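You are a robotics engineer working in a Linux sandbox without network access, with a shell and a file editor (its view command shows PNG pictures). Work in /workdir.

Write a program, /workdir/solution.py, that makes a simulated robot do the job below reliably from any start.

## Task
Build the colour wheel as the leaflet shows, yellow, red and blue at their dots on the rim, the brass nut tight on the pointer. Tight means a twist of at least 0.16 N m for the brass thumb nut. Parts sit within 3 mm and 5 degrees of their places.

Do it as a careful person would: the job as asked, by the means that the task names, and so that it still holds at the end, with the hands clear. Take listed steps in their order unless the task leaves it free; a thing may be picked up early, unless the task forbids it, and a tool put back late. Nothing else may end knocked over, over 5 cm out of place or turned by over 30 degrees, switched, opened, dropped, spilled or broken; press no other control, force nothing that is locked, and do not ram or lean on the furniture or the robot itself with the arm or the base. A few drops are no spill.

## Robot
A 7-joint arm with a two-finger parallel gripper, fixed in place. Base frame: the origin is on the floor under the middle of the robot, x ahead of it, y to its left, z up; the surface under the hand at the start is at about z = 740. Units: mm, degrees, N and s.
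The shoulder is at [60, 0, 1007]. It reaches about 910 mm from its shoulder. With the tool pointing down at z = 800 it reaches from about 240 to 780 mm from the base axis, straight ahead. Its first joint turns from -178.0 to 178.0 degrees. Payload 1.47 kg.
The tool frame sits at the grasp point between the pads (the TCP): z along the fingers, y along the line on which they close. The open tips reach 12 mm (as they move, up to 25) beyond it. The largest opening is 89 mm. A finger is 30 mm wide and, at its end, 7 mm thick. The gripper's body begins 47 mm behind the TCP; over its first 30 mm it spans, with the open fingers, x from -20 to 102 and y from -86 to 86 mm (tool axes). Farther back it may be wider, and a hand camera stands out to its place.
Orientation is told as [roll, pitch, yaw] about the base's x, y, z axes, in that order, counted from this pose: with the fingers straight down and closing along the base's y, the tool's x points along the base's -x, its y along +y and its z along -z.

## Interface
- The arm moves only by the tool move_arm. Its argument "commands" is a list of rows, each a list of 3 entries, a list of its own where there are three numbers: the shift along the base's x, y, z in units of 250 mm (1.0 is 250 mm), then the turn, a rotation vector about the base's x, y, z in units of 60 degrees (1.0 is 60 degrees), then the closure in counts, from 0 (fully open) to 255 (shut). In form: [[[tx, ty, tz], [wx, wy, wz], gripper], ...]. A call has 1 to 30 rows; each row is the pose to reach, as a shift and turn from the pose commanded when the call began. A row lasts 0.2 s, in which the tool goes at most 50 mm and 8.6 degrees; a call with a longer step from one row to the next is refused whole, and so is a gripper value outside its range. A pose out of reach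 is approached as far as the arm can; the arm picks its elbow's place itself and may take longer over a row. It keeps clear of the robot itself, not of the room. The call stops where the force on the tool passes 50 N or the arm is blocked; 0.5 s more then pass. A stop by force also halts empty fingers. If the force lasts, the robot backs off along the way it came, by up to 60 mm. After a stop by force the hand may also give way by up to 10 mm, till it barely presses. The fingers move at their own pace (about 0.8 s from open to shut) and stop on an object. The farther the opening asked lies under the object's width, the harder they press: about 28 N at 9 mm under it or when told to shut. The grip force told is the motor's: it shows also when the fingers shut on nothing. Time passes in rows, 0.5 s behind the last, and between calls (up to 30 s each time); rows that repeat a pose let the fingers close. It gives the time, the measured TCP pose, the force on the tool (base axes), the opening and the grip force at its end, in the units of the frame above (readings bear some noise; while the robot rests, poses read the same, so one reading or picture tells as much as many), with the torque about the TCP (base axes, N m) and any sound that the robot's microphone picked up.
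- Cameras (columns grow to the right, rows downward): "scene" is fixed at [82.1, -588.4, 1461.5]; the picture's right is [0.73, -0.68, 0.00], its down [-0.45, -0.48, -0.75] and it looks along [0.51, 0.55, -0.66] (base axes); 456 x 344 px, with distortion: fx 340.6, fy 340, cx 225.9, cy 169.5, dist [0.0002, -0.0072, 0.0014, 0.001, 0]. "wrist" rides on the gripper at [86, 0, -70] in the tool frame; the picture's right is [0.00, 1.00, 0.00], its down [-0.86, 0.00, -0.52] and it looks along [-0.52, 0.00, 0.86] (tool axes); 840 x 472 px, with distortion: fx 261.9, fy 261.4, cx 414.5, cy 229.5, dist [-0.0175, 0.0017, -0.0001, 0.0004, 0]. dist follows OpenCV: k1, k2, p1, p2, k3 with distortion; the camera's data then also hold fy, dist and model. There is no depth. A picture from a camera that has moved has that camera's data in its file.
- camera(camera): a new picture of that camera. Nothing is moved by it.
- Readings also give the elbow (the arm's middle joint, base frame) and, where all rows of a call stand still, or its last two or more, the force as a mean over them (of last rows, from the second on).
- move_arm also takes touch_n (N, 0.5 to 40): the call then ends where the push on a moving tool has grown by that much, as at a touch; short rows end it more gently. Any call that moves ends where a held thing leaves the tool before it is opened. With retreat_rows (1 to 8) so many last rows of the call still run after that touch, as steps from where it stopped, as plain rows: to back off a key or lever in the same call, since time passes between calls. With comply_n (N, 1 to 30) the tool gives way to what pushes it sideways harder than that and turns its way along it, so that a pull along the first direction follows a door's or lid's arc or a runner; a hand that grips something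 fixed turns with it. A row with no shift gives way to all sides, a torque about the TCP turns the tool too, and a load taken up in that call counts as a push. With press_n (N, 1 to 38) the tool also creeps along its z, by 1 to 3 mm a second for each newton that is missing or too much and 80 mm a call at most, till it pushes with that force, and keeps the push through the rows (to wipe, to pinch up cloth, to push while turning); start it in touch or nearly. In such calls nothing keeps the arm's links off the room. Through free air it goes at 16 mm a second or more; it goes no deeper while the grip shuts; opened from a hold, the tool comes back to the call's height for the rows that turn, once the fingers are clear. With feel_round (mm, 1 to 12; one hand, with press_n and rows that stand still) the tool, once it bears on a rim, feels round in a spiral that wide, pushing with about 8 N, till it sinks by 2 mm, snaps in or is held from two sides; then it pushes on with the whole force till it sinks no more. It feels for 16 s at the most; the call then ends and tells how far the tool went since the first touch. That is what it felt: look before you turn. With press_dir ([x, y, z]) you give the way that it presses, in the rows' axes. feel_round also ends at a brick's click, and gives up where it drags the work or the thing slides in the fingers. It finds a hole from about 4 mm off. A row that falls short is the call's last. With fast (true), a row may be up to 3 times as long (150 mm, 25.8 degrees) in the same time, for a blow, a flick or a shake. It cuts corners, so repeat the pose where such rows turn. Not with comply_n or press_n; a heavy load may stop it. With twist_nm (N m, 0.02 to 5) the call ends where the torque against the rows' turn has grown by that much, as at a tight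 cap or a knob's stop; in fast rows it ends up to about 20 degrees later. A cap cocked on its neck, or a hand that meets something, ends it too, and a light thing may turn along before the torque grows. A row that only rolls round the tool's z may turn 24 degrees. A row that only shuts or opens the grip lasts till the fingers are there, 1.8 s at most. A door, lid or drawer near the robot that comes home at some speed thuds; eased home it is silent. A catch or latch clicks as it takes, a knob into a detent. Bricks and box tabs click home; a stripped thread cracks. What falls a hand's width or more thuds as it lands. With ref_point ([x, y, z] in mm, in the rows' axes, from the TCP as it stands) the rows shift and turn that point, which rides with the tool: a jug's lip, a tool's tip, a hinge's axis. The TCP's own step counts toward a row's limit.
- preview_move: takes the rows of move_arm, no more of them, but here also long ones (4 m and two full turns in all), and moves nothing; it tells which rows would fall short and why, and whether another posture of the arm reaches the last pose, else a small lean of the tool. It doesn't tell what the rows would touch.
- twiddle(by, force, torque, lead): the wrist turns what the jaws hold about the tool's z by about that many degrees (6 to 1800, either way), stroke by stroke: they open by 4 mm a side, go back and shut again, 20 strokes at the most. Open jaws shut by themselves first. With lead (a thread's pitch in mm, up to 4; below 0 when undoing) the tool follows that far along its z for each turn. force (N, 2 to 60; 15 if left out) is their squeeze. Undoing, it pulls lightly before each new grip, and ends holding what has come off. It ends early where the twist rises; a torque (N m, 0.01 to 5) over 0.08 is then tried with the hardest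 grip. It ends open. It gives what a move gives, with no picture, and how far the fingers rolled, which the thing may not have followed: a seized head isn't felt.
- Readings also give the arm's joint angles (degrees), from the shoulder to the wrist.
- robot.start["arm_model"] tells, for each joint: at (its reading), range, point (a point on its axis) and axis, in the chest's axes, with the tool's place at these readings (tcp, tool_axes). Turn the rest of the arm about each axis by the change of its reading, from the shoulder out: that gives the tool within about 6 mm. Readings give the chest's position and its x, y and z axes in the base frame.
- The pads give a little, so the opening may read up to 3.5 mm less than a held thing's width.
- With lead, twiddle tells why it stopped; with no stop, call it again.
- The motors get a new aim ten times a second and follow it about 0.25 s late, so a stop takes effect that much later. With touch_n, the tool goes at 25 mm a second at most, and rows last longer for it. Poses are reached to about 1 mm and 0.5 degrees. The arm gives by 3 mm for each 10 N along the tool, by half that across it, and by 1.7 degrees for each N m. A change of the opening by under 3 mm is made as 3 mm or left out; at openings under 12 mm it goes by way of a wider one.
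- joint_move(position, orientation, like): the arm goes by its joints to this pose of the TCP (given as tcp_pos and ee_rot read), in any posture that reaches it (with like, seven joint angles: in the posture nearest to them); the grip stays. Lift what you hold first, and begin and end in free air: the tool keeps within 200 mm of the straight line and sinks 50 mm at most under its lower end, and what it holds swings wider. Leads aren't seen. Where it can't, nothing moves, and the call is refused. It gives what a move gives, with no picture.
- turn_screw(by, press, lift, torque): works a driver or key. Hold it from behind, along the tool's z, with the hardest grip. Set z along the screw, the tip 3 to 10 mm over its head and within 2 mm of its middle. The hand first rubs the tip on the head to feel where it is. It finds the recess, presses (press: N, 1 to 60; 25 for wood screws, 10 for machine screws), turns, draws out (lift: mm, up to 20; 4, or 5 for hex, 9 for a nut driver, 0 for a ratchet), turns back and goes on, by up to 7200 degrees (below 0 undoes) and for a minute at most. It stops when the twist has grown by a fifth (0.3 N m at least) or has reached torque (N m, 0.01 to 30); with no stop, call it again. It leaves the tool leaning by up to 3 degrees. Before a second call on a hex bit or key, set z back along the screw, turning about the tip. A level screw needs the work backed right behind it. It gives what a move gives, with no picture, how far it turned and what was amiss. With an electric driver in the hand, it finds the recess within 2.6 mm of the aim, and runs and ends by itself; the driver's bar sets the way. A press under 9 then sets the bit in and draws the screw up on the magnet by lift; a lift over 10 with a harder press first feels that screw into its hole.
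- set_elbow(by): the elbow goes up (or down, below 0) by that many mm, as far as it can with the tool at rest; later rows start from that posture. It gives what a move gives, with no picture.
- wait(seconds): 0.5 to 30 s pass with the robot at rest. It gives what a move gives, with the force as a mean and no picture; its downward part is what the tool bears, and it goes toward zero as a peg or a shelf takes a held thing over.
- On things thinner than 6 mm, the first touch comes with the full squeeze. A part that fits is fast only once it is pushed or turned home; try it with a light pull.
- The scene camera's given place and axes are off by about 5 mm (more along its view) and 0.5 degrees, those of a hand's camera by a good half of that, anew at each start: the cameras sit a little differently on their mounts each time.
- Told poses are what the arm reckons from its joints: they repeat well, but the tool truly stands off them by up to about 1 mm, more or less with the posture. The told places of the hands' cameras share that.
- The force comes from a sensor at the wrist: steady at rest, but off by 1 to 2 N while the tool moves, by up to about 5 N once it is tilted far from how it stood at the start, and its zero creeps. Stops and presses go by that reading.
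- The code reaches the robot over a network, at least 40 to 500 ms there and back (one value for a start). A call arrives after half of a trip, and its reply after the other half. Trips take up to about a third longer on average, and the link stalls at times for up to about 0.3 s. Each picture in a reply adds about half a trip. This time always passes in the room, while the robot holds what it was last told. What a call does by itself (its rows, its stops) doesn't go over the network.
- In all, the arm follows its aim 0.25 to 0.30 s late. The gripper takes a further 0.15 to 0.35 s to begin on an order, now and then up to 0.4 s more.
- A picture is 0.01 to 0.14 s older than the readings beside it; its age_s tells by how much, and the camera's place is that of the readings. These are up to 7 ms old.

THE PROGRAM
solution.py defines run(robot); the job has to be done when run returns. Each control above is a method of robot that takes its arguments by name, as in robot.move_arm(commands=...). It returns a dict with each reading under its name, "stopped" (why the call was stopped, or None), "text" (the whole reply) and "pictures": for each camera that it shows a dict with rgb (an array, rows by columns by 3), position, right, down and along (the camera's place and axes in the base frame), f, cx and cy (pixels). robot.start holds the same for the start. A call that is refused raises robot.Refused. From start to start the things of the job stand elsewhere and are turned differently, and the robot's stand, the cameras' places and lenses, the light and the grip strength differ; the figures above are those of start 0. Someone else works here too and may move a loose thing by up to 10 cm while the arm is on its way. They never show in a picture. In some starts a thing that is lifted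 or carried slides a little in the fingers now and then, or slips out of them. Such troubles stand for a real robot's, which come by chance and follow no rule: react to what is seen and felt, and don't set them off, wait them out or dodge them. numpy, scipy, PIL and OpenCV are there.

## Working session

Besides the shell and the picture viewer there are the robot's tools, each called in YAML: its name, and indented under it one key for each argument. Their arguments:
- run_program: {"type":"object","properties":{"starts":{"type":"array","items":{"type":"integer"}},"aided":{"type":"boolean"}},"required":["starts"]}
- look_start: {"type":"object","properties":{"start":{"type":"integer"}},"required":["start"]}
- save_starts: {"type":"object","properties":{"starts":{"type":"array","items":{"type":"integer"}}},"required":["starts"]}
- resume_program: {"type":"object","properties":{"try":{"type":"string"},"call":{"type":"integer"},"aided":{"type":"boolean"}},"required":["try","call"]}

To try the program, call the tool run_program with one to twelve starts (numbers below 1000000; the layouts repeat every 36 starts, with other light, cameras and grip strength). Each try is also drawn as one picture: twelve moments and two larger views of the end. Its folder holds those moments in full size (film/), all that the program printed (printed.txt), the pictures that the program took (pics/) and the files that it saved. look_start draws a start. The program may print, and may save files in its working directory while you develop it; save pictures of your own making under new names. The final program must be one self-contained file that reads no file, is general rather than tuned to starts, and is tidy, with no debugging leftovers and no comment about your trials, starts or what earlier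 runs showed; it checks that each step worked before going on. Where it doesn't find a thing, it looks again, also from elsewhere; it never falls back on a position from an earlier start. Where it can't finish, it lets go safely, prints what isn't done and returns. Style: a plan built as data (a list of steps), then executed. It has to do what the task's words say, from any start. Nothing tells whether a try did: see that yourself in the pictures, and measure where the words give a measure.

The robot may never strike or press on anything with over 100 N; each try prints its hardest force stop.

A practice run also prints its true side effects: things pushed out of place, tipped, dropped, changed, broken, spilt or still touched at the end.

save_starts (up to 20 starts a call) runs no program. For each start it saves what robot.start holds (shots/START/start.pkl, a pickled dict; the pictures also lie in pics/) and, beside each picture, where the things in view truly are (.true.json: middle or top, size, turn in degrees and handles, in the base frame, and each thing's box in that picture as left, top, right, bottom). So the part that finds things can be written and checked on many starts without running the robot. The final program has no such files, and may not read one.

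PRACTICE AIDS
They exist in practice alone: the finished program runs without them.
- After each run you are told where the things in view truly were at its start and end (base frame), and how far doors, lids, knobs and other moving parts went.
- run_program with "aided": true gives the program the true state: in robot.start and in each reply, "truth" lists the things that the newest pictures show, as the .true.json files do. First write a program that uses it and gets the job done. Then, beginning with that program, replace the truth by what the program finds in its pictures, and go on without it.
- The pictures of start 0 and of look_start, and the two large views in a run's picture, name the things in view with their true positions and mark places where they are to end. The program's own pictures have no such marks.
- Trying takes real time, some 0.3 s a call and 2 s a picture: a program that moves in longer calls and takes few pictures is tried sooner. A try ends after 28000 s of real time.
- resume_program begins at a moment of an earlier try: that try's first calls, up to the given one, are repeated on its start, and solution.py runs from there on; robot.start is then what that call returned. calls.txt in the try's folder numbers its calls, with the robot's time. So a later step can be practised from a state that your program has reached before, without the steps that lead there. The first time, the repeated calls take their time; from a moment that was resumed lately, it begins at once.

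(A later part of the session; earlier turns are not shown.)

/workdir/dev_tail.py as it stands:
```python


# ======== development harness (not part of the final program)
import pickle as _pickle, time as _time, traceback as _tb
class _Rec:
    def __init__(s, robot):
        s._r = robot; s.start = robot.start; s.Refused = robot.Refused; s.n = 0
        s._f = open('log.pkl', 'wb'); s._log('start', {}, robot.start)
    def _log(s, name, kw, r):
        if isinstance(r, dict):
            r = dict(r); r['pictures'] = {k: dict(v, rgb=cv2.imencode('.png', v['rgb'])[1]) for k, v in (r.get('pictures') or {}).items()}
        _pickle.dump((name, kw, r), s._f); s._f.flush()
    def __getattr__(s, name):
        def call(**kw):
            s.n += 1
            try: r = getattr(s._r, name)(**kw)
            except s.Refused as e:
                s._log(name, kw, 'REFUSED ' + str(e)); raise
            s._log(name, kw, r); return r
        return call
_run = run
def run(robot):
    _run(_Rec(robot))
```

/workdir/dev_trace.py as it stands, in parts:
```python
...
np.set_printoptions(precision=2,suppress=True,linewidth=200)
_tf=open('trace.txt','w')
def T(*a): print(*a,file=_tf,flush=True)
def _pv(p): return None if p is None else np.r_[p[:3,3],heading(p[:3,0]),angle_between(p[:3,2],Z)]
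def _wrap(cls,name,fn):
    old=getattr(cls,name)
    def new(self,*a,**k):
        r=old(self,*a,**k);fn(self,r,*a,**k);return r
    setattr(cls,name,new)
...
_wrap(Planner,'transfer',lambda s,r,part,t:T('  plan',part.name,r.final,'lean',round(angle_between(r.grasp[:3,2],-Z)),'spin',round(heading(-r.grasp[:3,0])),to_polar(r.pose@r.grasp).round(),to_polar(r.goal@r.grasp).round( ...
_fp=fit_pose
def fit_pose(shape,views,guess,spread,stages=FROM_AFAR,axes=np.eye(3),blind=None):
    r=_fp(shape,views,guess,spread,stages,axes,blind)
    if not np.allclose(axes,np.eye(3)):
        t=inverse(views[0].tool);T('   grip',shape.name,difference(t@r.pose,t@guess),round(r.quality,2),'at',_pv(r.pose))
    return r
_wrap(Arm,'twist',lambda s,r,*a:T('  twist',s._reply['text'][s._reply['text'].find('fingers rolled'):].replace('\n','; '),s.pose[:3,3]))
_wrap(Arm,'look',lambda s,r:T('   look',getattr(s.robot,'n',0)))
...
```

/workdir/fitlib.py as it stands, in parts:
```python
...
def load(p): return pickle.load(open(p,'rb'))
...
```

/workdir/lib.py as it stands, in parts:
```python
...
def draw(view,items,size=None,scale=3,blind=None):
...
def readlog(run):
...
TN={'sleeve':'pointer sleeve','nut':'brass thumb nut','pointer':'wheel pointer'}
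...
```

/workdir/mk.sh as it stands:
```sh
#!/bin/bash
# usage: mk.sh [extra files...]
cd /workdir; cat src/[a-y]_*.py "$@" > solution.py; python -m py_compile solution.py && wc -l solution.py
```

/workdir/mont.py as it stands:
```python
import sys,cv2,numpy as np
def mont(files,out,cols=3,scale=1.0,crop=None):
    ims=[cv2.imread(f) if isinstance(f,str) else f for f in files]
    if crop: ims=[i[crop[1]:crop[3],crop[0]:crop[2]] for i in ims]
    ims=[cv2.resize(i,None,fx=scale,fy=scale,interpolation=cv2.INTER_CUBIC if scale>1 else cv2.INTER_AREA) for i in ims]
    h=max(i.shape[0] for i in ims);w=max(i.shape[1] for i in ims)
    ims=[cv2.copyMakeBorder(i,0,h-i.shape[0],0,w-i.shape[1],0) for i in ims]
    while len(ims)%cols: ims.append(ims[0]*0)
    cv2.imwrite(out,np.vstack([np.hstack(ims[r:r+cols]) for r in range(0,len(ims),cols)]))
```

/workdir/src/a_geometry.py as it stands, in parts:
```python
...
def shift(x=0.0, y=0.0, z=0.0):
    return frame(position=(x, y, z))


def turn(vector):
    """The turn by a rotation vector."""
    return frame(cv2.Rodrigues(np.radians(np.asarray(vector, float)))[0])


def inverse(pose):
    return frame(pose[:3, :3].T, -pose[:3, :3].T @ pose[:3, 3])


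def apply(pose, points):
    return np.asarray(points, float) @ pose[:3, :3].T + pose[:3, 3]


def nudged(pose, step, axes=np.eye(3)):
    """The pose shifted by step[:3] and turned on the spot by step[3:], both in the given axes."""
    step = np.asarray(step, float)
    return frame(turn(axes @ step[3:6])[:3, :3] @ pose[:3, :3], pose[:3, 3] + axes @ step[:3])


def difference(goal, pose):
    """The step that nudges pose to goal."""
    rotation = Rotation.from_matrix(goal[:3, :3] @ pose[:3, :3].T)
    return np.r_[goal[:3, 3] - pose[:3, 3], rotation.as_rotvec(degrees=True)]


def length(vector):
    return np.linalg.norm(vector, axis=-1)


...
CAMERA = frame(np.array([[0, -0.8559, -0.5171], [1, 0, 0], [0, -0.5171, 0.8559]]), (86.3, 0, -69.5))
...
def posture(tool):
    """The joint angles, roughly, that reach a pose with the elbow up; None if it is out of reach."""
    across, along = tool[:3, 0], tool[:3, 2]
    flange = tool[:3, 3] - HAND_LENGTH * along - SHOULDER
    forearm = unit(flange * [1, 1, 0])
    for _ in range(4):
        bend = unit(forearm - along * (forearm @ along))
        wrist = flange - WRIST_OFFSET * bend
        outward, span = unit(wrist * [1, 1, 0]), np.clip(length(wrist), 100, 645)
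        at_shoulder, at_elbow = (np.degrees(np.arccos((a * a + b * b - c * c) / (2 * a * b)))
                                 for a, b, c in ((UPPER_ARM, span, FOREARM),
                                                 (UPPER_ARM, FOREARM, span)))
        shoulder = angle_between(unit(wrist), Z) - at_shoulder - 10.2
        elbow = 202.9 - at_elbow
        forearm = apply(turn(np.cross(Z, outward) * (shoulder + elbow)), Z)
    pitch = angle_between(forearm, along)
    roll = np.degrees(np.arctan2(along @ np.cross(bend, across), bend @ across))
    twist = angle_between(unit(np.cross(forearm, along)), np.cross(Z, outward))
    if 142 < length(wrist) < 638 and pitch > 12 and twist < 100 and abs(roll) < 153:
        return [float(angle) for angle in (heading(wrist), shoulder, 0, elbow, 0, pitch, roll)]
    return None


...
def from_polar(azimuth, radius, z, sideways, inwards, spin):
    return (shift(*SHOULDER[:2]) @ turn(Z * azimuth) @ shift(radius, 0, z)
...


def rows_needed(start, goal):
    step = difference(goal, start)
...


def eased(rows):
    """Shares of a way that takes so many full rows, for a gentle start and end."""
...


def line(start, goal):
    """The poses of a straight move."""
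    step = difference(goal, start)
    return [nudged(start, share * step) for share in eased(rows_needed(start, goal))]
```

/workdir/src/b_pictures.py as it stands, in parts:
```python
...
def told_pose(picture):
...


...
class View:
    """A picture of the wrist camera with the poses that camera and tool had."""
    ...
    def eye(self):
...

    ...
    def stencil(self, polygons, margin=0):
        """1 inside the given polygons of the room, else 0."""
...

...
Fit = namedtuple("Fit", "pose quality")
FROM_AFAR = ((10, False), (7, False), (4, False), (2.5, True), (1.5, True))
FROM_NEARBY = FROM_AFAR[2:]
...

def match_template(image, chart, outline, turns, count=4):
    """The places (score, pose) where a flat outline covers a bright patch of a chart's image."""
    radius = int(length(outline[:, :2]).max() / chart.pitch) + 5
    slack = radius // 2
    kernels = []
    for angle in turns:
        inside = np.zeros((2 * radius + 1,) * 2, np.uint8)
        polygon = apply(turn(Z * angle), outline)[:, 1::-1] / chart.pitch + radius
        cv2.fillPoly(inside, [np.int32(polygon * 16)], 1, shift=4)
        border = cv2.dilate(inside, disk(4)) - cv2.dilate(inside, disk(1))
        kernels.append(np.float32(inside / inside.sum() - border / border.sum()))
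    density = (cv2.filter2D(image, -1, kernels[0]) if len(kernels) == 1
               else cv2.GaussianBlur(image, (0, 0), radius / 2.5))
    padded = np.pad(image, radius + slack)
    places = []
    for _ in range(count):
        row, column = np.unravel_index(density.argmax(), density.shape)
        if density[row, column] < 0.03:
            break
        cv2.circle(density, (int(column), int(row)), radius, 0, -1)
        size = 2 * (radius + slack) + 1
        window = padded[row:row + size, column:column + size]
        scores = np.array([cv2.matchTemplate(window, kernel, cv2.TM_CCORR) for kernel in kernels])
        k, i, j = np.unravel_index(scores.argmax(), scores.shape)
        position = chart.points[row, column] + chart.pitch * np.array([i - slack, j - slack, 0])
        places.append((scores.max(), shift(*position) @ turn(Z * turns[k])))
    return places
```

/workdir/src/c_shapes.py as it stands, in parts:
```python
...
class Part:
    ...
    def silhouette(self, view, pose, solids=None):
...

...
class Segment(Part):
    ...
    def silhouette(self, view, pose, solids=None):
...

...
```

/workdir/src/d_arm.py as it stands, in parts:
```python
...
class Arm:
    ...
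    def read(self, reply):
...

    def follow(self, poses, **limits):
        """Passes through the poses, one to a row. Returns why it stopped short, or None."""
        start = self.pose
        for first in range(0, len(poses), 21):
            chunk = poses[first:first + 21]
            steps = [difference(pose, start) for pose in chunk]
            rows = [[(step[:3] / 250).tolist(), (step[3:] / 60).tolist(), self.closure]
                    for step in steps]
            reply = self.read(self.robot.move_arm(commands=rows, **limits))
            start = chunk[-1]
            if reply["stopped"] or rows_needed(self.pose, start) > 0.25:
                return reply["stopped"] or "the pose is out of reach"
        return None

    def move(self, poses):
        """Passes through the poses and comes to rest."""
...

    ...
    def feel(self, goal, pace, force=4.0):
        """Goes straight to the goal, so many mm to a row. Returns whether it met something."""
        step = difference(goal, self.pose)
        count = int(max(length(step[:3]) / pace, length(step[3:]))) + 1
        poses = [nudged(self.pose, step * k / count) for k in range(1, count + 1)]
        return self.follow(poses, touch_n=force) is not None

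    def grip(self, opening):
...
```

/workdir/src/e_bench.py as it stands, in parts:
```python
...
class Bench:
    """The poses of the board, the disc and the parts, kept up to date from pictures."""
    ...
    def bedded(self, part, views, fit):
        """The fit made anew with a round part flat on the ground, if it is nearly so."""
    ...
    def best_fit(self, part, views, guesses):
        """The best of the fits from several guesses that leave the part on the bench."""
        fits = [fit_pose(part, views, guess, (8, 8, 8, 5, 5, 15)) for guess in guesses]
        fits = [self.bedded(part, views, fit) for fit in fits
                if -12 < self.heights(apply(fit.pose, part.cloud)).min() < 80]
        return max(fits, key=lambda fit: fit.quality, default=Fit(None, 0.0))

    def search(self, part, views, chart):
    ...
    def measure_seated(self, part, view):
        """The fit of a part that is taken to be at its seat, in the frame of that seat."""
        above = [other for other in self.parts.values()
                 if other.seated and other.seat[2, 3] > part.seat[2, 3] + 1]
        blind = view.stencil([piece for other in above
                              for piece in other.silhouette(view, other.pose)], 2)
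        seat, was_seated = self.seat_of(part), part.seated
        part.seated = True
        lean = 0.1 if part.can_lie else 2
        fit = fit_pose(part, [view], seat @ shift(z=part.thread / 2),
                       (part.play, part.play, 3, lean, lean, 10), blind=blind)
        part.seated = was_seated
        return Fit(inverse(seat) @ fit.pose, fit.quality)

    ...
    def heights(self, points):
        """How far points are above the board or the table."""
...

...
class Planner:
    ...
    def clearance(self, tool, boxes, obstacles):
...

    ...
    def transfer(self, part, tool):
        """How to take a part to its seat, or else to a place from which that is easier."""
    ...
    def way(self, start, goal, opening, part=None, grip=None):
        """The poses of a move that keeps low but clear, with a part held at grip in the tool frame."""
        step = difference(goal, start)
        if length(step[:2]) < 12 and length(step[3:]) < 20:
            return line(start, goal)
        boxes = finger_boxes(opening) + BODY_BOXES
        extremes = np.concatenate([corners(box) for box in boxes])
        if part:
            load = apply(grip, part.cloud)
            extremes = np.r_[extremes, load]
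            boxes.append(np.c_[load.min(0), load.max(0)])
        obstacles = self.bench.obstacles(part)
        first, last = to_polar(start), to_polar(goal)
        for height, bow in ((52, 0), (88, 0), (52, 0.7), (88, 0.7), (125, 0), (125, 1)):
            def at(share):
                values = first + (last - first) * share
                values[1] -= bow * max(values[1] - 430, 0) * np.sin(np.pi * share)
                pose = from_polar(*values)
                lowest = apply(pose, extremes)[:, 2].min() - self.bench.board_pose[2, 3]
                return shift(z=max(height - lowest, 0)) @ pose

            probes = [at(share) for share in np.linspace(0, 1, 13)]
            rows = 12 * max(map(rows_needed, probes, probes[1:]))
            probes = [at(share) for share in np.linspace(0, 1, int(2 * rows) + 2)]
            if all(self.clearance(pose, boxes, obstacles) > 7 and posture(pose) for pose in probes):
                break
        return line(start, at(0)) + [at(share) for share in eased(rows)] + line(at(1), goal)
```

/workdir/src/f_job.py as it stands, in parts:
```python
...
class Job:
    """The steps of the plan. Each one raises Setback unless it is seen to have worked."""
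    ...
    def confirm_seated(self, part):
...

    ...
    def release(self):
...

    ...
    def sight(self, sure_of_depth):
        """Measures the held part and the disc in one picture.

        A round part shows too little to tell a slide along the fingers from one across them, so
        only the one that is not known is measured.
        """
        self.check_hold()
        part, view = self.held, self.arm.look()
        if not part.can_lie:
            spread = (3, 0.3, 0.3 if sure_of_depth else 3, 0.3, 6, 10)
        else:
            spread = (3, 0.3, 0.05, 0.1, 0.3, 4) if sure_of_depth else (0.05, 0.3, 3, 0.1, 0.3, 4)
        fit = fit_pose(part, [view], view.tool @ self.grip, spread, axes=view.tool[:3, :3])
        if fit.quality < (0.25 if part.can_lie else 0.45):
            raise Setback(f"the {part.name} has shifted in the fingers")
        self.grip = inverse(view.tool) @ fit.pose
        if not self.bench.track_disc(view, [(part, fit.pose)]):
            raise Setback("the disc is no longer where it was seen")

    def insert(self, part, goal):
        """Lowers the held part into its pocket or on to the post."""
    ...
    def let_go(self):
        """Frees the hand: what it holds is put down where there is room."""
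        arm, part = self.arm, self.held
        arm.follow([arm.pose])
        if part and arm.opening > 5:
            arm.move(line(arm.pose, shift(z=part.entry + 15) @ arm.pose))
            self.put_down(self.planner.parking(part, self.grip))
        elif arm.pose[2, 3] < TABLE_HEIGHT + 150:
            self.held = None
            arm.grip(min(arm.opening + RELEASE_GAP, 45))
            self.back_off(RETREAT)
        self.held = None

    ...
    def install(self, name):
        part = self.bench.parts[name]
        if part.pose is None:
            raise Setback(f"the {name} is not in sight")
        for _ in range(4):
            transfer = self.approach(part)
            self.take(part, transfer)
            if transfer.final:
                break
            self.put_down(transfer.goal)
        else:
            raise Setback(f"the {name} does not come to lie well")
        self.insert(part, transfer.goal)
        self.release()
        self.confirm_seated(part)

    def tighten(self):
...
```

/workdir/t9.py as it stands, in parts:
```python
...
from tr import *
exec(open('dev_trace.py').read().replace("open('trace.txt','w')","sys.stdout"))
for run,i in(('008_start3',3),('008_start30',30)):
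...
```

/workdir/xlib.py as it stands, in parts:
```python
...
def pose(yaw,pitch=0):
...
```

```bash
cd /workdir; for r in 013_start3 013_start30; do echo == $r; grep -B4 SETBACK runs/$r/trace.txt | grep -v "look\|^--" | cut -c1-170 | head -48; done; cat > t13.py <<'E'
from lib import *
for run in sys.argv[1:]:
    log=readlog(run);prev=None
    for i,(n,kw,r) in enumerate(log):
        if n=='move_arm' and prev is not None and 'touch_n' not in kw and isinstance(r,dict):
            c=np.array(kw['commands'][-1][0])*250+prev['tcp_pos'];e=np.array(r['tcp_pos'])-c
            R=lambda q:Rotation.from_euler('xyz',q['ee_rot'],degrees=True)
            a=(R(r)*(Rotation.from_rotvec(np.array(kw['commands'][-1][1])*60,degrees=True)*R(prev)).inv()).as_rotvec(degrees=True)
            if length(e)>5 or length(a)>1.5: print(run,i,len(kw['commands']),e,a,r['joint angles'],r['stopped'],r['t']-prev['t'])
        if isinstance(r,dict) and 'tcp_pos' in r: prev=r
E
python t13.py 013_start3 013_start30 | cut -c1-200
```

```text
== 013_start3
   fit large yellow 2 [698.9  415.52 759.37 128.75   1.44] 0.92
  feel False off [-0.56 -0.1   0.35] F [0.2, -0.3, 0.0] call 62
  took 13.2 [35.  70.6 -5.3 38.1  5.5 61.9  7.5] t 139.8
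SETBACK a move ended early: the pose is out of reach
  feel False off [ 0.3   0.3  -0.27] F [0.0, -1.1, -0.3] call 252
  took 12.4 [ 46.5  15.5   1.3 133.    1.   31.7 -28.8] t 516.9
   grip pale purple [-3.46  0.03 -1.03  0.   -6.28  5.09] 0.41 at [527.92  -6.35 794.49 175.08   6.73]
SETBACK the pale purple has shifted in the fingers
  feel False off [-0.5   0.46 -0.16] F [0.0, -0.8, -0.2] call 290
  took 12.4 [ 13.3  20.6  35.9 130.7 -20.2  33.9   4.4] t 611.8
   grip pale purple [-3.53  0.02 -0.35  0.   -0.7   4.45] 0.32 at [527.63  -6.76 794.45 175.59   0.95]
SETBACK the pale purple has shifted in the fingers
  feel False off [-0.3   0.2   0.18] F [-0.4, -1.0, -0.4] call 332
  took 12.4 [ 37.   17.   12.8 131.2  -6.1  32.7  -5.6] t 713.0
   grip pale purple [-3.21 -0.04 -0.23 -0.   -0.24  4.55] 0.42 at [527.89  -7.33 793.94 175.58   0.59]
SETBACK the pale purple has shifted in the fingers
  feel False off [ 0.12  0.21 -0.14] F [-0.1, -1.5, -0.4] call 370
  took 12.4 [ 18.3  19.5  31.  130.9 -17.5  33.6   2.7] t 807.5
   grip pale purple [-3.5   0.11 -1.04  0.01 -2.73  3.9 ] 0.38 at [526.58  -6.35 795.47 176.15   3.13]
SETBACK the pale purple has shifted in the fingers
  feel False off [ 0.34 -0.28 -0.5 ] F [-0.7, -1.3, -0.4] call 406
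  took 12.4 [ 25.4  18.2  24.  131.1 -12.9  33.   -0.6] t 897.5
   grip pale purple [-3.5  -0.03 -0.26  0.01 -1.04  4.31] 0.35 at [526.62  -6.84 794.46 175.73   1.15]
SETBACK the pale purple has shifted in the fingers
  feel False off [ 0.31 -0.33 -0.56] F [-0.7, -1.3, -0.5] call 446
  took 12.4 [ 12.6  20.8  36.5 130.8 -21.1  34.2   4.8] t 999.4
   grip pale purple [-3.26  0.04 -0.49  0.   -0.17  4.37] 0.29 at [526.54  -6.66 794.64 175.82   0.59]
SETBACK the pale purple has shifted in the fingers
  feel False off [ 0.59  0.01 -0.08] F [-0.5, -1.1, -0.6] call 486
  took 12.4 [ 16.3  20.   33.1 130.6 -19.   34.    3.1] t 1097.3
   grip pale purple [-3.62  0.14 -0.85  0.   -3.1   4.37] 0.35 at [526.41  -6.47 794.44 175.78   3.51]
SETBACK the pale purple has shifted in the fingers
   fit pale purple 2 [353.78 350.28 750.14 -29.71   0.37] 0.95
  feel False off [ 0.19 -0.34  0.01] F [-0.7, -1.0, -0.6] call 522
  took 12.4 [ 25.7  18.2  23.7 131.  -12.3  32.9  -1.3] t 1188.7
SETBACK a move ended early: stopped in row 19: the held thing left the tool; the commanded pose is now the measured one
== 013_start30
   fit large purple 2 [ 674.77 -454.27  759.11  145.62   11.18] 0.86
  feel False off [0.12 0.9  0.18] F [-0.4, -0.5, 0.1] call 99
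  took 12.4 [-38.1  72.4  -3.3  35.1  13.4  62.3  -7.6] t 223.2
SETBACK a move ended early: the pose is out of reach
SETBACK a move ended early: the pose is out of reach
SETBACK a move ended early: the pose is out of reach
SETBACK a move ended early: the pose is out of reach
SETBACK a move ended early: the pose is out of reach
   fit pale blue 2 [ 281.22  258.02  751.23 -141.31    0.33] 0.91
  feel False off [0.54 0.19 0.23] F [-0.3, -0.2, -0.5] call 187
  took 12.8 [ 33.6  -1.5  15.7 156.1   1.4  25.1  24.6] t 411.8
SETBACK a move ended early: stopped in row 14: the held thing left the tool; the commanded pose is now the measured one
   fit pale red 2 [ 722.49 -330.25  760.8  -155.      0.21] 0.86
  feel False off [-0.25 -0.27 -0.07] F [-0.1, -0.2, -0.2] call 236
  took 12.4 [-25.8  67.5  -8.1  42.6  17.1  65.1 119.8] t 521.7
SETBACK a move ended early: the pose is out of reach
  feel False off [-0.21 -0.06  0.06] F [-0.1, 0.4, -0.2] call 326
  took 12.4 [ 13.7  27.7  15.5 112.7 -11.3  41.3  44.9] t 713.1
   grip pale purple [-3.82  0.07 -0.26  0.    1.07  4.39] 0.33 at [526.65  -4.55 794.43 175.78   1.02]
SETBACK the pale purple has shifted in the fingers
  feel False off [-0.   -0.31 -0.45] F [-0.1, 0.5, -0.1] call 362
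  took 12.4 [ 16.9  27.4  12.8 112.6  -8.7  41.2   5. ] t 803.2
   grip pale purple [-2.9  -0.02 -0.04  0.01 -1.35  4.76] 0.33 at [526.01  -6.06 794.5  175.36   1.54]
SETBACK the pale purple has shifted in the fingers
  feel False off [ 0.53 -0.03  0.1 ] F [-0.1, 0.1, 0.2] call 402
  took 12.4 [ 22.2  27.1   7.4 112.4  -5.3  41.2   1.9] t 900.4
   grip pale purple [-3.03 -0.05  0.3  -0.01  2.29  4.59] 0.27 at [525.67  -6.42 794.12 175.51   2.4 ]
SETBACK the pale purple has shifted in the fingers
013_start3 64 21 [171.6  204.25 -33.58] [ 0.44 -3.08 33.64] [34.1, 71.2, -5.1, 21.7, 4.8, 77.2, 8.2] None 1.8999999999999773
013_start3 66 3 [-0.7 -0.9 -9.8] [ 0.17 -0.14  0.02] [34.1, 68.2, -4.6, 25.4, 4.5, 76.3, 8.1] None 1.1000000000000227
013_start3 524 21 [-23.16  49.54  -0.25] [ 0.31  0.12 19.72] [15.6, 9.6, 11.7, 128.8, -1.9, 42.0, 35.2] stopped in row 19: the held thing left the tool; the commanded pose is now the measured one 4.5
013_start30 101 21 [ 216.69 -112.94  -66.48] [ 2.27 -1.44 12.19] [-38.5, 70.5, -3.3, 28.0, 12.6, 71.4, -5.9] None 1.8000000000000114
013_start30 104 21 [ 269.35 -138.43  -43.89] [ 3.18 -2.11 17.59] [-39.0, 71.9, -2.1, 21.7, 11.1, 76.0, -4.8] None 1.200000000000017
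013_start30 106 3 [ -2.2   0.7 -11.1] [0. 0. 0.] [-39.6, 73.1, 0.7, 17.8, 8.3, 78.6, -3.9] None 1.1999999999999886
013_start30 109 21 [ 278.76 -140.9   -10.78] [ 3.33 -2.09 19.33] [-39.4, 69.5, 0.5, 20.9, 8.0, 78.6, -3.8] None 1.0999999999999943
013_start30 111 3 [ -1.9   1.5 -11.8] [0.06 0.08 0.  ] [-39.4, 68.5, 0.4, 21.0, 8.0, 79.6, -3.6] None 1.1999999999999886
013_start30 113 3 [ -1.4   1.3 -11. ] [-0.06 -0.08 -0.  ] [-39.4, 67.2, 0.5, 21.6, 8.0, 80.2, -3.5] None 1.3000000000000114
013_start30 189 21 [-115.3  130.2   -0.2] [ 0.23  0.12 45.44] [20.5, 0.2, 7.8, 140.2, 0.4, 39.6, 49.0] stopped in row 14: the held thing left the tool; the commanded pose is now the measured one 3.599
013_start30 238 21 [ 201.73 -153.87  -20.41] [ 0.02  0.23 -9.47] [-28.2, 68.5, -5.1, 23.7, 12.9, 82.5, 124.0] None 1.8999999999999773
013_start30 240 3 [ -1.3   1.4 -10.4] [-0.14 -0.17 -0.03] [-29.8, 65.2, 2.1, 28.1, 6.2, 81.0, 125.4] None 1.1999999999999318
```

```bash
cd /workdir && ls runs/013_start3 && cat >> dev_trace.py <<'E'
_cases=[]
def _note(kind,job,part):
    import pickle
    b=job.bench
    _cases.append(dict(kind=kind,call=job.arm.robot.n+1,name=part.name,grip=job.grip,mount=job.arm.mount,white=job.arm.white,disc=b.disc_pose,board=b.board_pose,parts={n:(p.pose,p.seated) for n,p in b.parts.items()}))
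    pickle.dump(_cases,open(globals().get('_casefile','cases.pkl'),'wb'))
_sight=Job.sight
def _s2(self,sure): _note('sure' if sure else 'sight',self,self.held);return _sight(self,sure)
Job.sight=_s2
_cs=Job.confirm_seated
def _c2(self,part): _note('seat',self,part);return _cs(self,part)
Job.confirm_seated=_c2
E
cat > replay.py <<'E'
from lib import *
exec(open('dev_trace.py').read().replace("'trace.txt'","'/tmp/trace.txt'"))
for run_ in sys.argv[1:]:
    log=readlog(run_);_cases.clear();_casefile=f'runs/{run_}/cases.pkl'
    class R:
        start=log[0][2];n=0
        class Refused(Exception):pass
        def __getattr__(s,name):
            def call(**kw):
                s.n+=1;assert log[s.n][0]==name,(s.n,name,log[s.n][0]);return log[s.n][2]
            return call
    t=time.time();run(R());print(run_,len(_cases),time.time()-t)
E
python replay.py 013_start3 013_start30 | grep ^013
cat >> lib.py <<'E'
def cases(run,kinds=('sight',)):
    import pickle
    log=readlog(run)
    for c in pickle.load(open(f'/workdir/runs/{run}/cases.pkl','rb')):
        if c['kind'] not in kinds or c['call']>=len(log) or log[c['call']][0]!='camera': continue
        r=log[c['call']][2];p=r['pictures']['wrist'];t=told_pose(p)
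        op=next(q['width'] for _,_,q in log[c['call']::-1] if isinstance(q,dict) and 'width' in q)
        b=Bench();b.disc_pose,b.board_pose=c['disc'],c['board']
        for n,(q,s) in c['parts'].items(): b.parts[n].pose,b.parts[n].seated=q,s
        tr={x['name']:x for x in r.get('truth') or []}
        yield c,View(p,t@c['mount'],t@inverse(CAMERA),op,c['white']),b,b.parts[c['name']],tr.get(TN.get(c['name'],c['name']+' segment')),tr.get('colour wheel disc')
E
cat > t14.py <<'E'
from lib import *
ims=[]
for run in sys.argv[1:]:
    for c,v,b,p,t,d in cases(run):
        if p.can_lie: continue
        g=v.tool@c['grip'];out=[]
        same=[q for q in b.parts.values() if q.seated and q.name.split()[-1]==p.name.split()[-1]]
        bl=v.stencil([x for q in same for x in q.silhouette(v,q.pose)],2)
        for st,blind in((FROM_AFAR,None),(FROM_NEARBY,None),(FROM_AFAR,bl)):
            f=fit_pose(p,[v],g,(3,.3,3,.3,6,10),st,v.tool[:3,:3],blind);e=difference(inverse(v.tool)@f.pose,c['grip'])
            out.append('%5.1f %5.1f %5.1f %5.1f q%.2f'%(*e[[0,2,4,5]],f.quality))
            if p.name=='pale purple' and len(ims)<3: ims.append(draw(v,[(p,f.pose)],200,3,blind))
        print('%-12s'%p.name,' | '.join(out))
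mont(ims,'v/a.png',3,0.8)
E
python t14.py 013_start3 013_start30
```

```text
calls.txt
film
film.png
log.pkl
pics
printed.txt
solution.py
trace.txt
013_start3 28 51.43396854400635
013_start30 36 45.189786195755005
large blue     0.1  -0.0   0.2  -0.0 q0.94 |   0.1  -0.1   0.2  -0.0 q0.93 |   0.1  -0.0   0.2  -0.0 q0.94
large red     -0.4  -0.1   0.4  -0.1 q0.90 |  -0.4  -0.1   0.4  -0.1 q0.90 |  -0.4  -0.1   0.4  -0.1 q0.90
large yellow   0.6   2.2   2.3  -0.0 q0.89 |   0.6   2.2   2.3  -0.0 q0.89 |   0.6   2.2   2.3  -0.0 q0.89
large green    0.4   3.7   2.1  -0.0 q0.96 |   0.4   3.8   2.0  -0.1 q0.95 |   0.4   3.7   2.1  -0.0 q0.96
large purple   0.4  -0.2   0.3   0.1 q0.89 |   0.4  -0.2   0.3   0.1 q0.88 |   0.4  -0.2   0.3   0.1 q0.89
large orange   1.0   4.9   4.3  -0.1 q0.73 |   0.0  -0.0   0.0   0.0 q0.00 |   1.0   4.9   4.3  -0.1 q0.73
large orange  -0.3   0.4  -0.1   0.0 q0.78 |  -0.2   0.4  -0.0   0.0 q0.77 |  -0.3   0.4  -0.1   0.0 q0.78
pale blue      0.2  -0.2   0.1  -0.3 q0.75 |   0.2  -0.2   0.1  -0.3 q0.75 |   0.2  -0.2   0.1  -0.3 q0.79
pale red       0.1  -0.1   0.5   0.5 q0.75 |   0.1  -0.0   0.5   0.5 q0.75 |   0.1  -0.1   0.5   0.5 q0.75
pale yellow    0.7   0.1   0.2  -0.4 q0.81 |   0.7   0.1   0.3  -0.4 q0.82 |   0.7   0.0   0.1  -0.3 q0.92
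pale green     0.2   0.2   0.4  -0.6 q0.70 |   0.2   0.3   0.4  -0.6 q0.68 |   0.2   0.2   0.4  -0.6 q0.70
pale purple   -3.5  -1.0  -6.3   5.1 q0.41 |  -0.0  -0.0  -0.0   0.4 q0.81 |  -3.5  -1.0  -5.2   4.8 q0.38
pale purple   -3.5  -0.4  -0.7   4.5 q0.32 |  -0.5  -0.4  -1.3   0.6 q0.67 |  -3.9  -0.5  -1.1   4.6 q0.32
pale purple   -3.2  -0.2  -0.2   4.6 q0.42 |  -0.2   0.0   0.6   0.1 q0.85 |  -3.2  -0.2  -0.4   4.5 q0.40
pale purple   -3.5  -1.0  -2.7   3.9 q0.38 |  -0.2  -0.1  -0.1  -0.2 q0.75 |  -3.2  -1.9  -3.2   3.4 q0.37
pale purple   -3.5  -0.3  -1.0   4.3 q0.35 |  -0.4   0.0  -0.0   0.2 q0.77 |  -3.4  -0.4  -1.2   4.3 q0.33
pale purple   -3.3  -0.5  -0.2   4.4 q0.29 |  -0.1  -0.2   0.4   0.1 q0.76 |  -3.1  -0.7   0.8   4.0 q0.29
pale purple   -3.6  -0.9  -3.1   4.4 q0.35 |  -0.1  -0.2  -0.3   0.3 q0.68 |  -3.6  -0.9  -2.7   4.0 q0.33
large blue     0.4  -0.1   0.2  -0.4 q0.93 |   0.4  -0.1   0.2  -0.4 q0.93 |   0.4  -0.1   0.2  -0.4 q0.93
large red      0.2   2.0   2.4  -0.1 q0.89 |   0.2   2.0   2.3  -0.1 q0.89 |   0.2   2.0   2.4  -0.1 q0.89
large yellow  -0.0   0.5  -0.3  -0.3 q0.96 |  -0.0   0.5  -0.3  -0.3 q0.96 |  -0.0   0.5  -0.3  -0.3 q0.96
large green    0.4  -0.3  -0.2  -0.2 q0.97 |   0.4  -0.3  -0.3  -0.2 q0.97 |   0.4  -0.3  -0.2  -0.2 q0.97
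large purple  -0.3   4.2  -3.7  -0.0 q0.88 |  -0.7  -2.1   0.2  -0.4 q0.44 |  -0.3   4.2  -3.7  -0.0 q0.88
large purple  -0.1   0.1  -0.1  -0.1 q0.89 |  -0.1   0.1  -0.0  -0.1 q0.88 |  -0.1   0.1  -0.1  -0.1 q0.89
large orange   0.4  -0.3   0.1  -0.4 q0.78 |   0.4  -0.3   0.1  -0.4 q0.78 |   0.4  -0.3   0.1  -0.4 q0.78
pale blue      0.1  -0.2   1.2   0.2 q0.84 |   0.1  -0.2   1.4   0.2 q0.84 |   0.1  -0.3   1.1   0.3 q0.93
pale red       0.0   0.5  -0.3   0.0 q0.88 |   0.0   0.4  -0.3   0.0 q0.88 |   0.0   0.5  -0.3   0.0 q0.88
pale yellow    0.1  -0.4  -0.3   0.2 q0.82 |   0.0  -0.4  -0.3   0.2 q0.82 |   0.1  -0.4  -0.4   0.2 q0.89
pale green     0.4  -0.6   0.1  -0.1 q0.72 |   0.4  -0.5   0.1  -0.0 q0.73 |   0.4  -0.6   0.1  -0.0 q0.76
pale purple   -3.8  -0.3   1.1   4.4 q0.33 |  -0.3   0.1   0.5   0.3 q0.78 |  -3.6  -0.2   0.9   4.5 q0.27
pale purple   -2.9  -0.0  -1.4   4.8 q0.33 |   0.4  -0.0  -1.0   0.7 q0.79 |  -2.9  -0.0  -1.8   4.9 q0.32
pale purple   -3.0   0.3   2.3   4.6 q0.27 |   0.3   0.3   0.5   0.4 q0.78 |  -3.1   0.3   1.9   4.7 q0.25
pale purple    0.1   0.0  -1.2   0.9 q0.75 |   0.1  -0.0  -0.9   0.9 q0.74 |   0.2  -0.1  -1.0   0.9 q0.86
pale orange    0.4  -0.0   0.6   0.4 q0.66 |   0.4  -0.0   0.7   0.4 q0.66 |   0.4  -0.0   0.6   0.4 q0.66
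pointer       -1.0   1.5   0.1   0.1 q0.96 |  -1.0   1.5   0.1   0.1 q0.96 |  -1.0   1.5   0.1   0.1 q0.96
```

View /workdir/v/a.png

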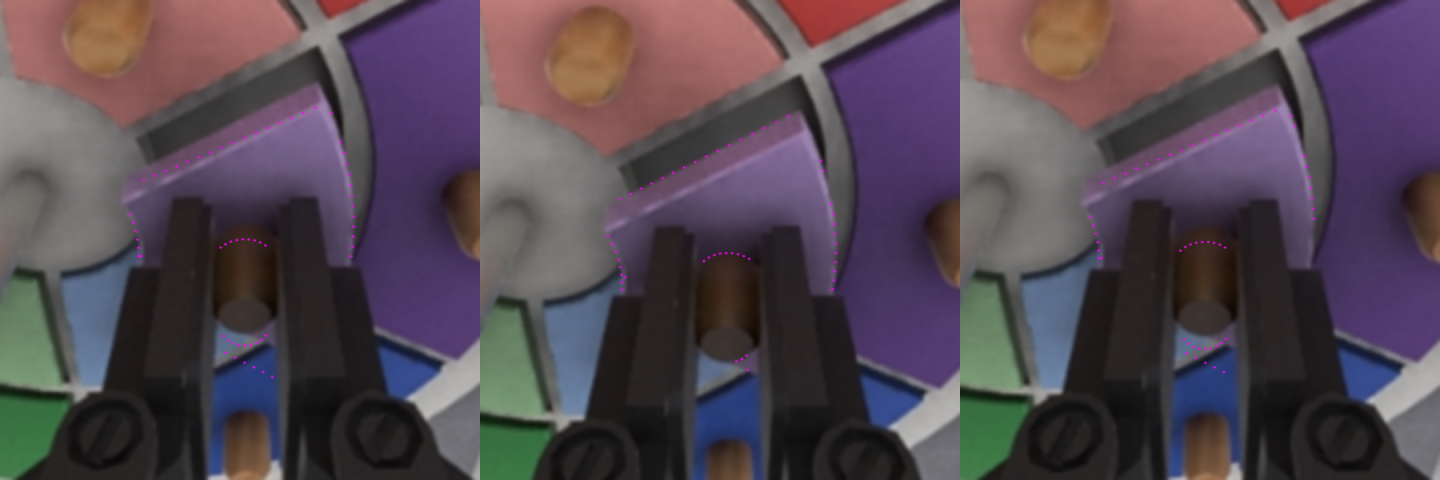

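```bash
cd /workdir && awk '/plan sleeve/{f=1} f' runs/013_start30/trace.txt | grep -v "look" | cut -c1-170 | head -90; grep -c settle runs/013_start3*/trace.txt; grep "seated?" runs/013_start3*/trace.txt | awk '{print $(NF-2), $NF}' | sort -n | head -12 | tr '\n' ';'
```

```text
  plan sleeve False lean 60 spin 0 [ 32. 409. 772. -16. -25. 148.] [ 27. 513. 780. -60.  -3. -87.]
   fit sleeve 2 [421.53 215.95 751.56 163.52  90.  ] 0.81
  plan sleeve False lean 60 spin 0 [ 32. 408. 772. -16. -25. 148.] [ 27. 513. 780. -60.  -3. -87.]
   fit sleeve 3 [ 421.4   215.86  751.55 -179.79   90.  ] 0.84
  feel False off [-0.68 -0.62  0.35] F [-0.4, 0.3, 0.3] call 481
  took 20.4 [  2.2   9.1  28.7 148.3 -99.8  19.2 -54.7] t 1086.2
  feel True off [-0.26  0.18  3.43] F [-0.6, 0.7, 1.1] call 486
   fit sleeve 1 [527.58 214.58 764.06 119.41   0.  ] 0.88
  plan sleeve True lean 0 spin 0 [ 25. 514. 786.  -0.   0.   5.] [ -1. 515. 808.   0.  -0.   1.]
   fit sleeve 2 [ 527.64  214.61  764.06 -152.64    0.  ] 0.9
  plan sleeve True lean 0 spin 0 [ 25. 515. 786.   0.   0.   3.] [ -1. 515. 808.   0.  -0.   1.]
   fit sleeve 3 [ 527.42  214.48  764.06 -154.71    0.  ] 0.9
  feel False off [ 0.3   0.68 -0.4 ] F [-0.5, 0.8, 0.5] call 498
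  took 20.4 [ -3.1  26.9  28.8 117.8 -19.9  39.9  13. ] t 1129.8
   grip sleeve [-0.01  0.13 -0.78  0.   -0.01 -0.16] 0.69 at [575.48  -9.46 851.78 179.89   0.39]
   disc True [575.26  -9.22 772.54  -0.05   0.03]
  settle [ 0.42 -0.1  -0.1   0.07  0.    0.01]
  feel False off [-0.18 -0.01  0.2 ] F [-0.3, 0.7, 0.2] call 505
  feel True off [0.1 0.1 2.8] F [-0.6, 0.6, 0.9] call 506
   disc True [575.48  -9.13 772.69  -0.06   0.03]
  seated? sleeve [-0.01 -0.01  1.51 -0.    0.01 -0.07] 0.83 rise 1.5
  plan pointer True lean 0 spin 0 [-18. 577. 784.  -1.  -0.  18.] [ -1. 516. 828.   0.   0.  91.]
   fit pointer 1 [ 609.   -182.16  765.48  179.96    1.77] 0.79
  plan pointer True lean 0 spin 0 [-18. 578. 788.  -1.  -1.  18.] [ -1. 516. 828.   0.   0.  91.]
   fit pointer 2 [ 608.05 -182.16  763.18  179.95    0.73] 0.76
  feel False off [-0.26  0.35 -0.42] F [-0.9, 0.5, 0.3] call 516
  took 24.0 [-31.4  34.3  14.9 102.2 -12.7  44.6 -10.1] t 1165.2
   grip pointer [-1.03  0.23  1.49  0.01  0.09  0.09] 0.96 at [575.33 -11.14 839.19 -90.25   0.47]
   disc True [575.2   -8.81 772.71   0.01   0.03]
  settle [ 0.5  -0.44  0.56  0.09 -0.16 -0.2 ]
  feel False off [-0.2  -0.54 -0.14] F [-0.4, 1.0, 0.1] call 524
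  feel False off [0.5  0.7  2.07] F [-1.1, 0.5, 3.6] call 525
   disc True [575.38  -8.85 772.62   0.01   0.08]
  seated? pointer [ 0.    0.04 -1.06 -0.71  0.09  0.35] 0.86 rise 1.2
   fit nut 1 [ 357.9  -282.94  753.56   -3.34    0.  ] 0.85
  plan nut True lean 0 spin 0 [-44. 411. 775.  -0.   0.  -5.] [ -1. 515. 844.  -0.  -0.   1.]
   fit nut 2 [ 358.14 -283.11  753.56  176.65    0.  ] 0.85
  plan nut True lean 0 spin 0 [-44. 411. 775.  -0.   0.  -5.] [ -1. 515. 844.  -0.  -0.   1.]
   fit nut 3 [ 358.02 -283.42  753.56  132.66    0.  ] 0.83
  feel False off [-0.29  1.08 -0.8 ] F [-0.7, 0.6, 0.6] call 538
  took 24.0 [-61.6  10.9  17.2 141.2  -6.2  28.6   7.9] t 1210.3
   grip nut [-0.    0.08 -0.32 -0.    0.03 -0.33] 0.65 at [ 575.08   -9.54  849.73 -179.74    0.39]
   disc True [575.41  -9.33 772.81   0.01   0.03]
  settle [ 0.53 -0.27 -0.33 -0.01  0.01 -0.18]
  feel True off [-0.18  0.33  1.37] F [0.1, 0.9, -1.8] call 546
   disc True [575.17  -9.04 772.68   0.08   0.04]
  seated? nut [ 0.   -0.    6.95 -0.   -0.   -1.22] 0.95 rise 7.0
   disc True [575.08  -9.28 772.66   0.08   0.02]
  seated? nut [ 0.   -0.    7.22  0.   -0.   -0.81] 0.9 rise 7.2
  feel False off [-0.13  0.16  0.28] F [-1.0, 0.8, 0.5] call 554
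  twist fingers rolled: 1050.0; strokes: 7 [575.22  -8.24 848.66]
  twist fingers rolled: 910.0; strokes: 6 [574.92  -8.34 845.96]
  twist fingers rolled: 212.0; strokes: 4; stopped: the twist at the wrist rose to the torque asked for [575.32  -9.04 845.66]
   disc True [574.76  -9.28 772.72   0.07   0.04]
  seated? nut [-0.   -0.   -0.16 -0.   -0.    0.14] 0.55 rise 0.2
   disc True [575.02  -9.07 772.78   0.05   0.05]
  seated? large yellow [-0.29 -0.21 -0.3  -0.79 -0.03 -0.62] 0.83 rise 1.1
  seated? pale yellow [ 0.25  0.56  1.19 -0.02  0.01  0.1 ] 0.86 rise 1.2
  seated? large orange [-0.12 -0.38  0.29 -0.48  0.04 -0.56] 0.87 rise 0.8
  seated? pale orange [ 0.03  0.12  0.01 -0.35 -0.29  0.13] 0.87 rise 0.3
  seated? large red [-0.02 -0.11  0.11 -0.08  0.41  0.15] 0.95 rise 0.4
  seated? pale red [-0.22 -0.28 -0.11 -0.25 -0.78 -0.72] 0.95 rise 0.5
  seated? large purple [ 0.03 -0.07 -0.57 -0.02  0.8  -0.  ] 0.95 rise 0.9
  seated? pale purple [-0.02 -0.1   1.28  0.12 -0.13  0.58] 0.94 rise 1.4
  seated? large blue [-0.01 -0.04 -0.42 -0.05 -0.06 -0.18] 0.96 rise 0.5
  seated? pale blue [-0.   -0.05 -0.47  1.1  -0.89  0.71] 0.92 rise 1.1
  seated? large green [ 0.26 -0.47  0.4  -0.44  0.36 -0.06] 0.96 rise 0.9
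  seated? pale green [-0.3  -0.12 -1.31 -0.08 -0.46 -0.38] 0.73 rise 1.5
  seated? pointer [ 0.    0.    0.71  0.12 -0.    0.45] 0.87 rise 0.7
  seated? nut [-0.   -0.    1.64  0.01  0.01 10.53] 0.65 rise 1.6
runs/013_start3/trace.txt:10
runs/013_start30/trace.txt:15
0.0 0.0;0.0 0.0;0.0 0.0;0.0 0.0;0.0 0.0;0.0 0.0;0.0 10.2;0.0 10.3;0.0 10.5;0.0 10.6;0.0 12.8;0.0 12.8;
```

```bash
cd /workdir && python - <<'E'
def sub(path,old,new):
    s=open(path).read();assert s.count(old)==1,(path,old,s.count(old));open(path,'w').write(s.replace(old,new))
sub('src/a_geometry.py','142 < length(wrist) < 638','142 < length(wrist) < 630')
sub('src/b_pictures.py','''def match_template(''','''def best_of(fits):
    return max(fits, key=lambda fit: fit.quality, default=Fit(None, 0.0))


def match_template(''')
e='src/e_bench.py'
sub(e,'''        fits = [self.bedded(part, views, fit) for fit in fits
                if -12 < self.heights(apply(fit.pose, part.cloud)).min() < 80]
        return max(fits, key=lambda fit: fit.quality, default=Fit(None, 0.0))
''','''        return best_of(self.bedded(part, views, fit) for fit in fits
                       if -12 < self.heights(apply(fit.pose, part.cloud)).min() < 80)
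''')
sub(e,'''        fit = fit_pose(part, [view], seat @ shift(z=part.thread / 2),
                       (part.play, part.play, 3, lean, lean, 10), blind=blind)
''','''        guesses = [seat] + [seat @ shift(z=height) @ turn(Z * angle) for angle in (-15, 0, 15)
                            for height in (0, part.thread) if part.thread]
        fit = best_of(fit_pose(part, [view], guess, (part.play, part.play, 3, lean, lean, 10),
                               stages, blind=blind)
                      for guess in guesses for stages in (FROM_AFAR, FROM_NEARBY))
''')
s=open(e).read()
a=s.index("        for height, bow in ((52, 0)")
s=s[:a]+'''
        def at(share, height, bow):
            """The pose at a share of the way, with all that moves at least so high over the board."""
            values = first + (last - first) * share
            values[1] -= bow * max(values[1] - 430, 0) * np.sin(np.pi * share)
            lowest = apply(from_polar(*values), extremes)[:, 2].min() - self.bench.board_pose[2, 3]
            values[2] += max(height - lowest, 0)
            poses = (from_polar(*values - inwards * np.eye(6)[1]) for inwards in range(0, 41, 4))
            return next((pose for pose in poses if posture(pose)), from_polar(*values))

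        def rows(shape):
            probes = [at(share, *shape) for share in np.linspace(0, 1, 13)]
            return 12 * max(map(rows_needed, probes, probes[1:]))

        best, most_room = None, -np.inf
        for shape in ((52, 0), (88, 0), (52, 0.7), (88, 0.7), (125, 0), (125, 1)):
            probes = [at(share, *shape) for share in np.linspace(0, 1, int(2 * rows(shape)) + 2)]
            room = (min(7, *(self.clearance(pose, boxes, obstacles) for pose in probes))
                    - sum(posture(pose) is None for pose in probes) / len(probes))
            if room > most_room:
                best, most_room = shape, room
            if room == 7:
                break
        return (line(start, at(0, *best)) + [at(share, *best) for share in eased(rows(best))]
                + line(at(1, *best), goal))
'''
open(e,'w').write(s)
f='src/f_job.py'
sub(f,'''        fit = fit_pose(part, [view], view.tool @ self.grip, spread, axes=view.tool[:3, :3])
''','''        starts = [(0, FROM_AFAR), (0, FROM_NEARBY)]
        starts += [(slide, FROM_NEARBY) for slide in (3, 6, 9) if not sure_of_depth]
        fit = best_of(fit_pose(part, [view], view.tool @ shift(z=slide) @ self.grip, spread, stages,
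                               view.tool[:3, :3]) for slide, stages in starts)
''')
sub(f,'''            arm.move(line(arm.pose, shift(z=part.entry + 15) @ arm.pose))
''','')
sub(f,'''        self.insert(part, transfer.goal)
        self.release()
        self.confirm_seated(part)
''','''        self.planner.failed.append(transfer.goal @ transfer.grasp)
        self.insert(part, transfer.goal)
        self.release()
        self.confirm_seated(part)
        self.planner.failed.clear()
''')
s=open('dev_trace.py').read()
a=s.index('_fp=fit_pose');b=s.index("_wrap(Arm,'twist'")
s=s[:a]+'''_bo=best_of
def best_of(fits):
    global _last
    _last=_bo(fits);return _last
_sg=Job.sight
def _s1(self,sure):
    g=self.grip
    try: _sg(self,sure)
    finally: T('   grip',self.held.name,difference(self.grip,g),round(_last.quality,2),'at',_pv(self.arm.pose@self.grip))
_last=Fit(None,0)
Job.sight=_s1
'''+s[b:]
open('dev_trace.py','w').write(s)
E
./mk.sh dev_trace.py dev_tail.py && python t9.py 2>&1 | grep -v fit | cut -c1-120 | paste - - | head -32
```

```text
1519 solution.py
calib [ 0.68  1.03  3.89 -0.11 -0.12  0.06] [576.14 -10.02 772.1    0.02   0.15] [598.08  -9.72 749.1    0.     0.  ]	6.823558568954468
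  plan large blue True lean 0 spin 180 [-34. 470. 786.  -0.  -1. -63.] [  9. 473. 802.  -0.  -0. 111.]	      0.07 0.18 53 874.0 0.95
  plan large red True lean 0 spin 180 [ 35. 616. 785.   0.   0. -35.] [ -11.  477.  802.    0.   -0. -108.]	      0.04 0.11 33 874.0 0.94
  plan large yellow False lean 19 spin 75 [ 33. 760. 790.  -4. -19.  -9.] [ 37. 582. 789.   3. -19.   8.]	      0.26 0.03 14 842.0 0.78
  plan large green True lean 0 spin 180 [ 44. 297. 776.  -0.  -0.  26.] [  8. 570. 802.  -0.  -0.  52.]	      0.05 0.05 23 838.0 0.8
  plan large purple True lean 0 spin 0 [-23. 668. 786.  -0.   0. -67.] [ -1. 418. 801.   0.  -0.   1.]	      0.04 0.11 28 874.0 0.88
  plan large orange True lean 0 spin 180 [-48. 505. 781.   4.  -5. -36.] [-10. 573. 802.   0.  -0. -50.]	      0.04 0.05 21 843.0 0.86
  plan pale blue True lean 0 spin 75 [  14.  325.  777.   -1.    0. -106.] [  4. 493. 802.   0.  -0.  11.]	      0.1 0.07 29 838.0 0.91
  plan pale red True lean 10 spin -135 [-26. 743. 788.  -3. -10. -15.] [ -6. 494. 804.  -9.  -4. -69.]	      0.08 0.09 22 876.0 0.83
  plan pale yellow True lean 0 spin 90 [-27. 555. 786.  -1.  -0. -63.] [ -1. 565. 802.   0.  -0. -89.]	      0.15 0.05 16 838.0 0.81
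  plan pale green True lean 10 spin 180 [ -7. 267. 779.   9.   3. -74.] [  4. 543. 804.  -8.   5.  56.]	      0.16 0.17 38 878.0 0.93
  plan pale purple True lean 0 spin -90 [ 48. 449. 776.   0.  -1.  27.] [ -1. 467. 802.   0.  -0. -89.]	      0.17 0.1 41 838.0 0.93
  plan pale orange True lean 10 spin -45 [  21.  724.  788.    8.   -7. -128.] [ -5. 543. 804. -10.   2.  80.]	      0.09 0.23 46 883.0 0.95
  plan sleeve True lean 0 spin 0 [ 18. 227. 776.  -0.   0. -44.] [ -1. 516. 808.   0.  -0. -29.]	      0.09 0.05 20 870.0 0.78
  plan pointer True lean 0 spin 0 [-18. 578. 784.  -0.  -0.  18.] [ -1. 516. 828.   0.  -0.  91.]	      0.01 0.15 26 864.0 0.88
  plan nut False lean 60 spin 0 [ -32.  393.  771.   26.  -16. -122.] [ -49.  475.  768.  -59.   11. -101.]	      0.37 0.05 27 839.0 0.89
calib [-2.54 -2.85 -1.8   0.08  0.3  -0.07] [575.39  -9.03 771.63   0.02   0.14] [597.16  -8.82 748.62   0.01   0.  ]	6.133605241775513
  plan large blue True lean 0 spin 180 [-37. 627. 786.   0.   1.  37.] [  9. 472. 801.  -0.  -0. 111.]	      0.08 0.11 33 874.0 0.94
  plan large red True lean 0 spin 180 [ 35. 616. 785.   0.   0. -35.] [ -11.  476.  801.   -0.   -0. -109.]	      0.05 0.12 33 873.0 0.94
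  plan large yellow True lean 10 spin -165 [  32.  712.  787.    8.   -6. -127.] [ -1. 616. 804.  -3.   9.  16.]	      0.08 0.07 29 844.0 0.9
  plan large green True lean 0 spin 0 [ 49. 559. 783.  -7.  -5.  29.] [   8.  569.  801.   -0.   -0. -128.]	      0.1 0.1 47 845.0 0.95
  plan large purple False lean 28 spin -30 [-37. 764. 789.  -5. -18. -30.] [-56. 440. 780. -16. -23. -34.]	      0.23 0.07 25 886.0 0.83
  plan large orange True lean 0 spin 0 [-46. 561. 785.   1.  -0. -87.] [ -9. 572. 801.  -0.  -0. 129.]	      0.09 0.13 57 838.0 0.95
  plan pale blue True lean 0 spin -15 [ 49. 340. 776.  -0.   1. -26.] [  4. 492. 801.  -0.  -0. -79.]	      0.13 0.06 27 838.0 0.92
  plan pale red True lean 10 spin -75 [-26. 739. 789.  -5.  -9. -24.] [ -6. 491. 803.  -2. -10.  -9.]	      0.07 0.09 22 876.0 0.82
  plan pale yellow True lean 0 spin 90 [-27. 554. 786.  -0.  -1. -63.] [ -1. 564. 801.  -0.  -0. -89.]	      0.15 0.05 16 838.0 0.81
  plan pale green True lean 0 spin 90 [-30. 443. 786.   0.   0. -21.] [  4. 541. 801.  -0.  -0. -34.]	      0.14 0.09 21 873.0 0.81
  plan pale purple True lean 0 spin -90 [ 28. 535. 785.   2.  -1. -37.] [ -1. 466. 801.  -0.  -0. -89.]	      0.17 0.06 23 838.0 0.89
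  plan pale orange True lean 0 spin 180 [ 18. 680. 786.   1.  -1.  58.] [ -5. 542. 801.  -0.  -0. -55.]	      0.21 0.11 34 838.0 0.92
  plan sleeve False lean 60 spin 0 [ 32. 408. 771. -15. -26. 151.] [ 27. 513. 779. -60.  -3. -87.]	      0.21 0.09 54 841.0 0.96
  plan pointer True lean 0 spin 0 [-18. 577. 783.   1.   0.  18.] [ -1. 515. 827.  -0.  -0.  91.]	      0.01 0.15 26 863.0 0.88
  plan nut True lean 0 spin 0 [-43. 410. 774.  -0.   0. -60.] [ -1. 515. 843.  -0.  -0. -44.]	      0.04 0.1 22 871.0 0.83
```

```bash
cd /workdir && python - <<'E'
def sub(path,old,new):
    s=open(path).read();assert s.count(old)==1,(path,old,s.count(old));open(path,'w').write(s.replace(old,new))
sub('src/d_arm.py','''        start = self.pose
        for first in range(0, len(poses), 21):
''','''        start = self.pose
        poses = [pose for before, after in zip([start] + poses, poses)
                 for pose in steps_to(before, after, int(rows_needed(before, after)) + 1)]
        for first in range(0, len(poses), 21):
''')
sub('src/d_arm.py','''        poses = [nudged(self.pose, step * k / count) for k in range(1, count + 1)]
        return self.follow(poses, touch_n=force) is not None
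''','''        return self.follow(steps_to(self.pose, goal, count), touch_n=force) is not None
''')
sub('src/a_geometry.py','''def line(start, goal):
    """The poses of a straight move."""
''','''def steps_to(start, goal, count):
    """The poses of a straight move at an even pace."""
    return [nudged(start, difference(goal, start) * k / count) for k in range(1, count + 1)]


def line(start, goal):
    """The poses of a straight move that starts and ends gently."""
''')
E
./mk.sh dev_trace.py dev_tail.py
```

```text
1525 solution.py
```

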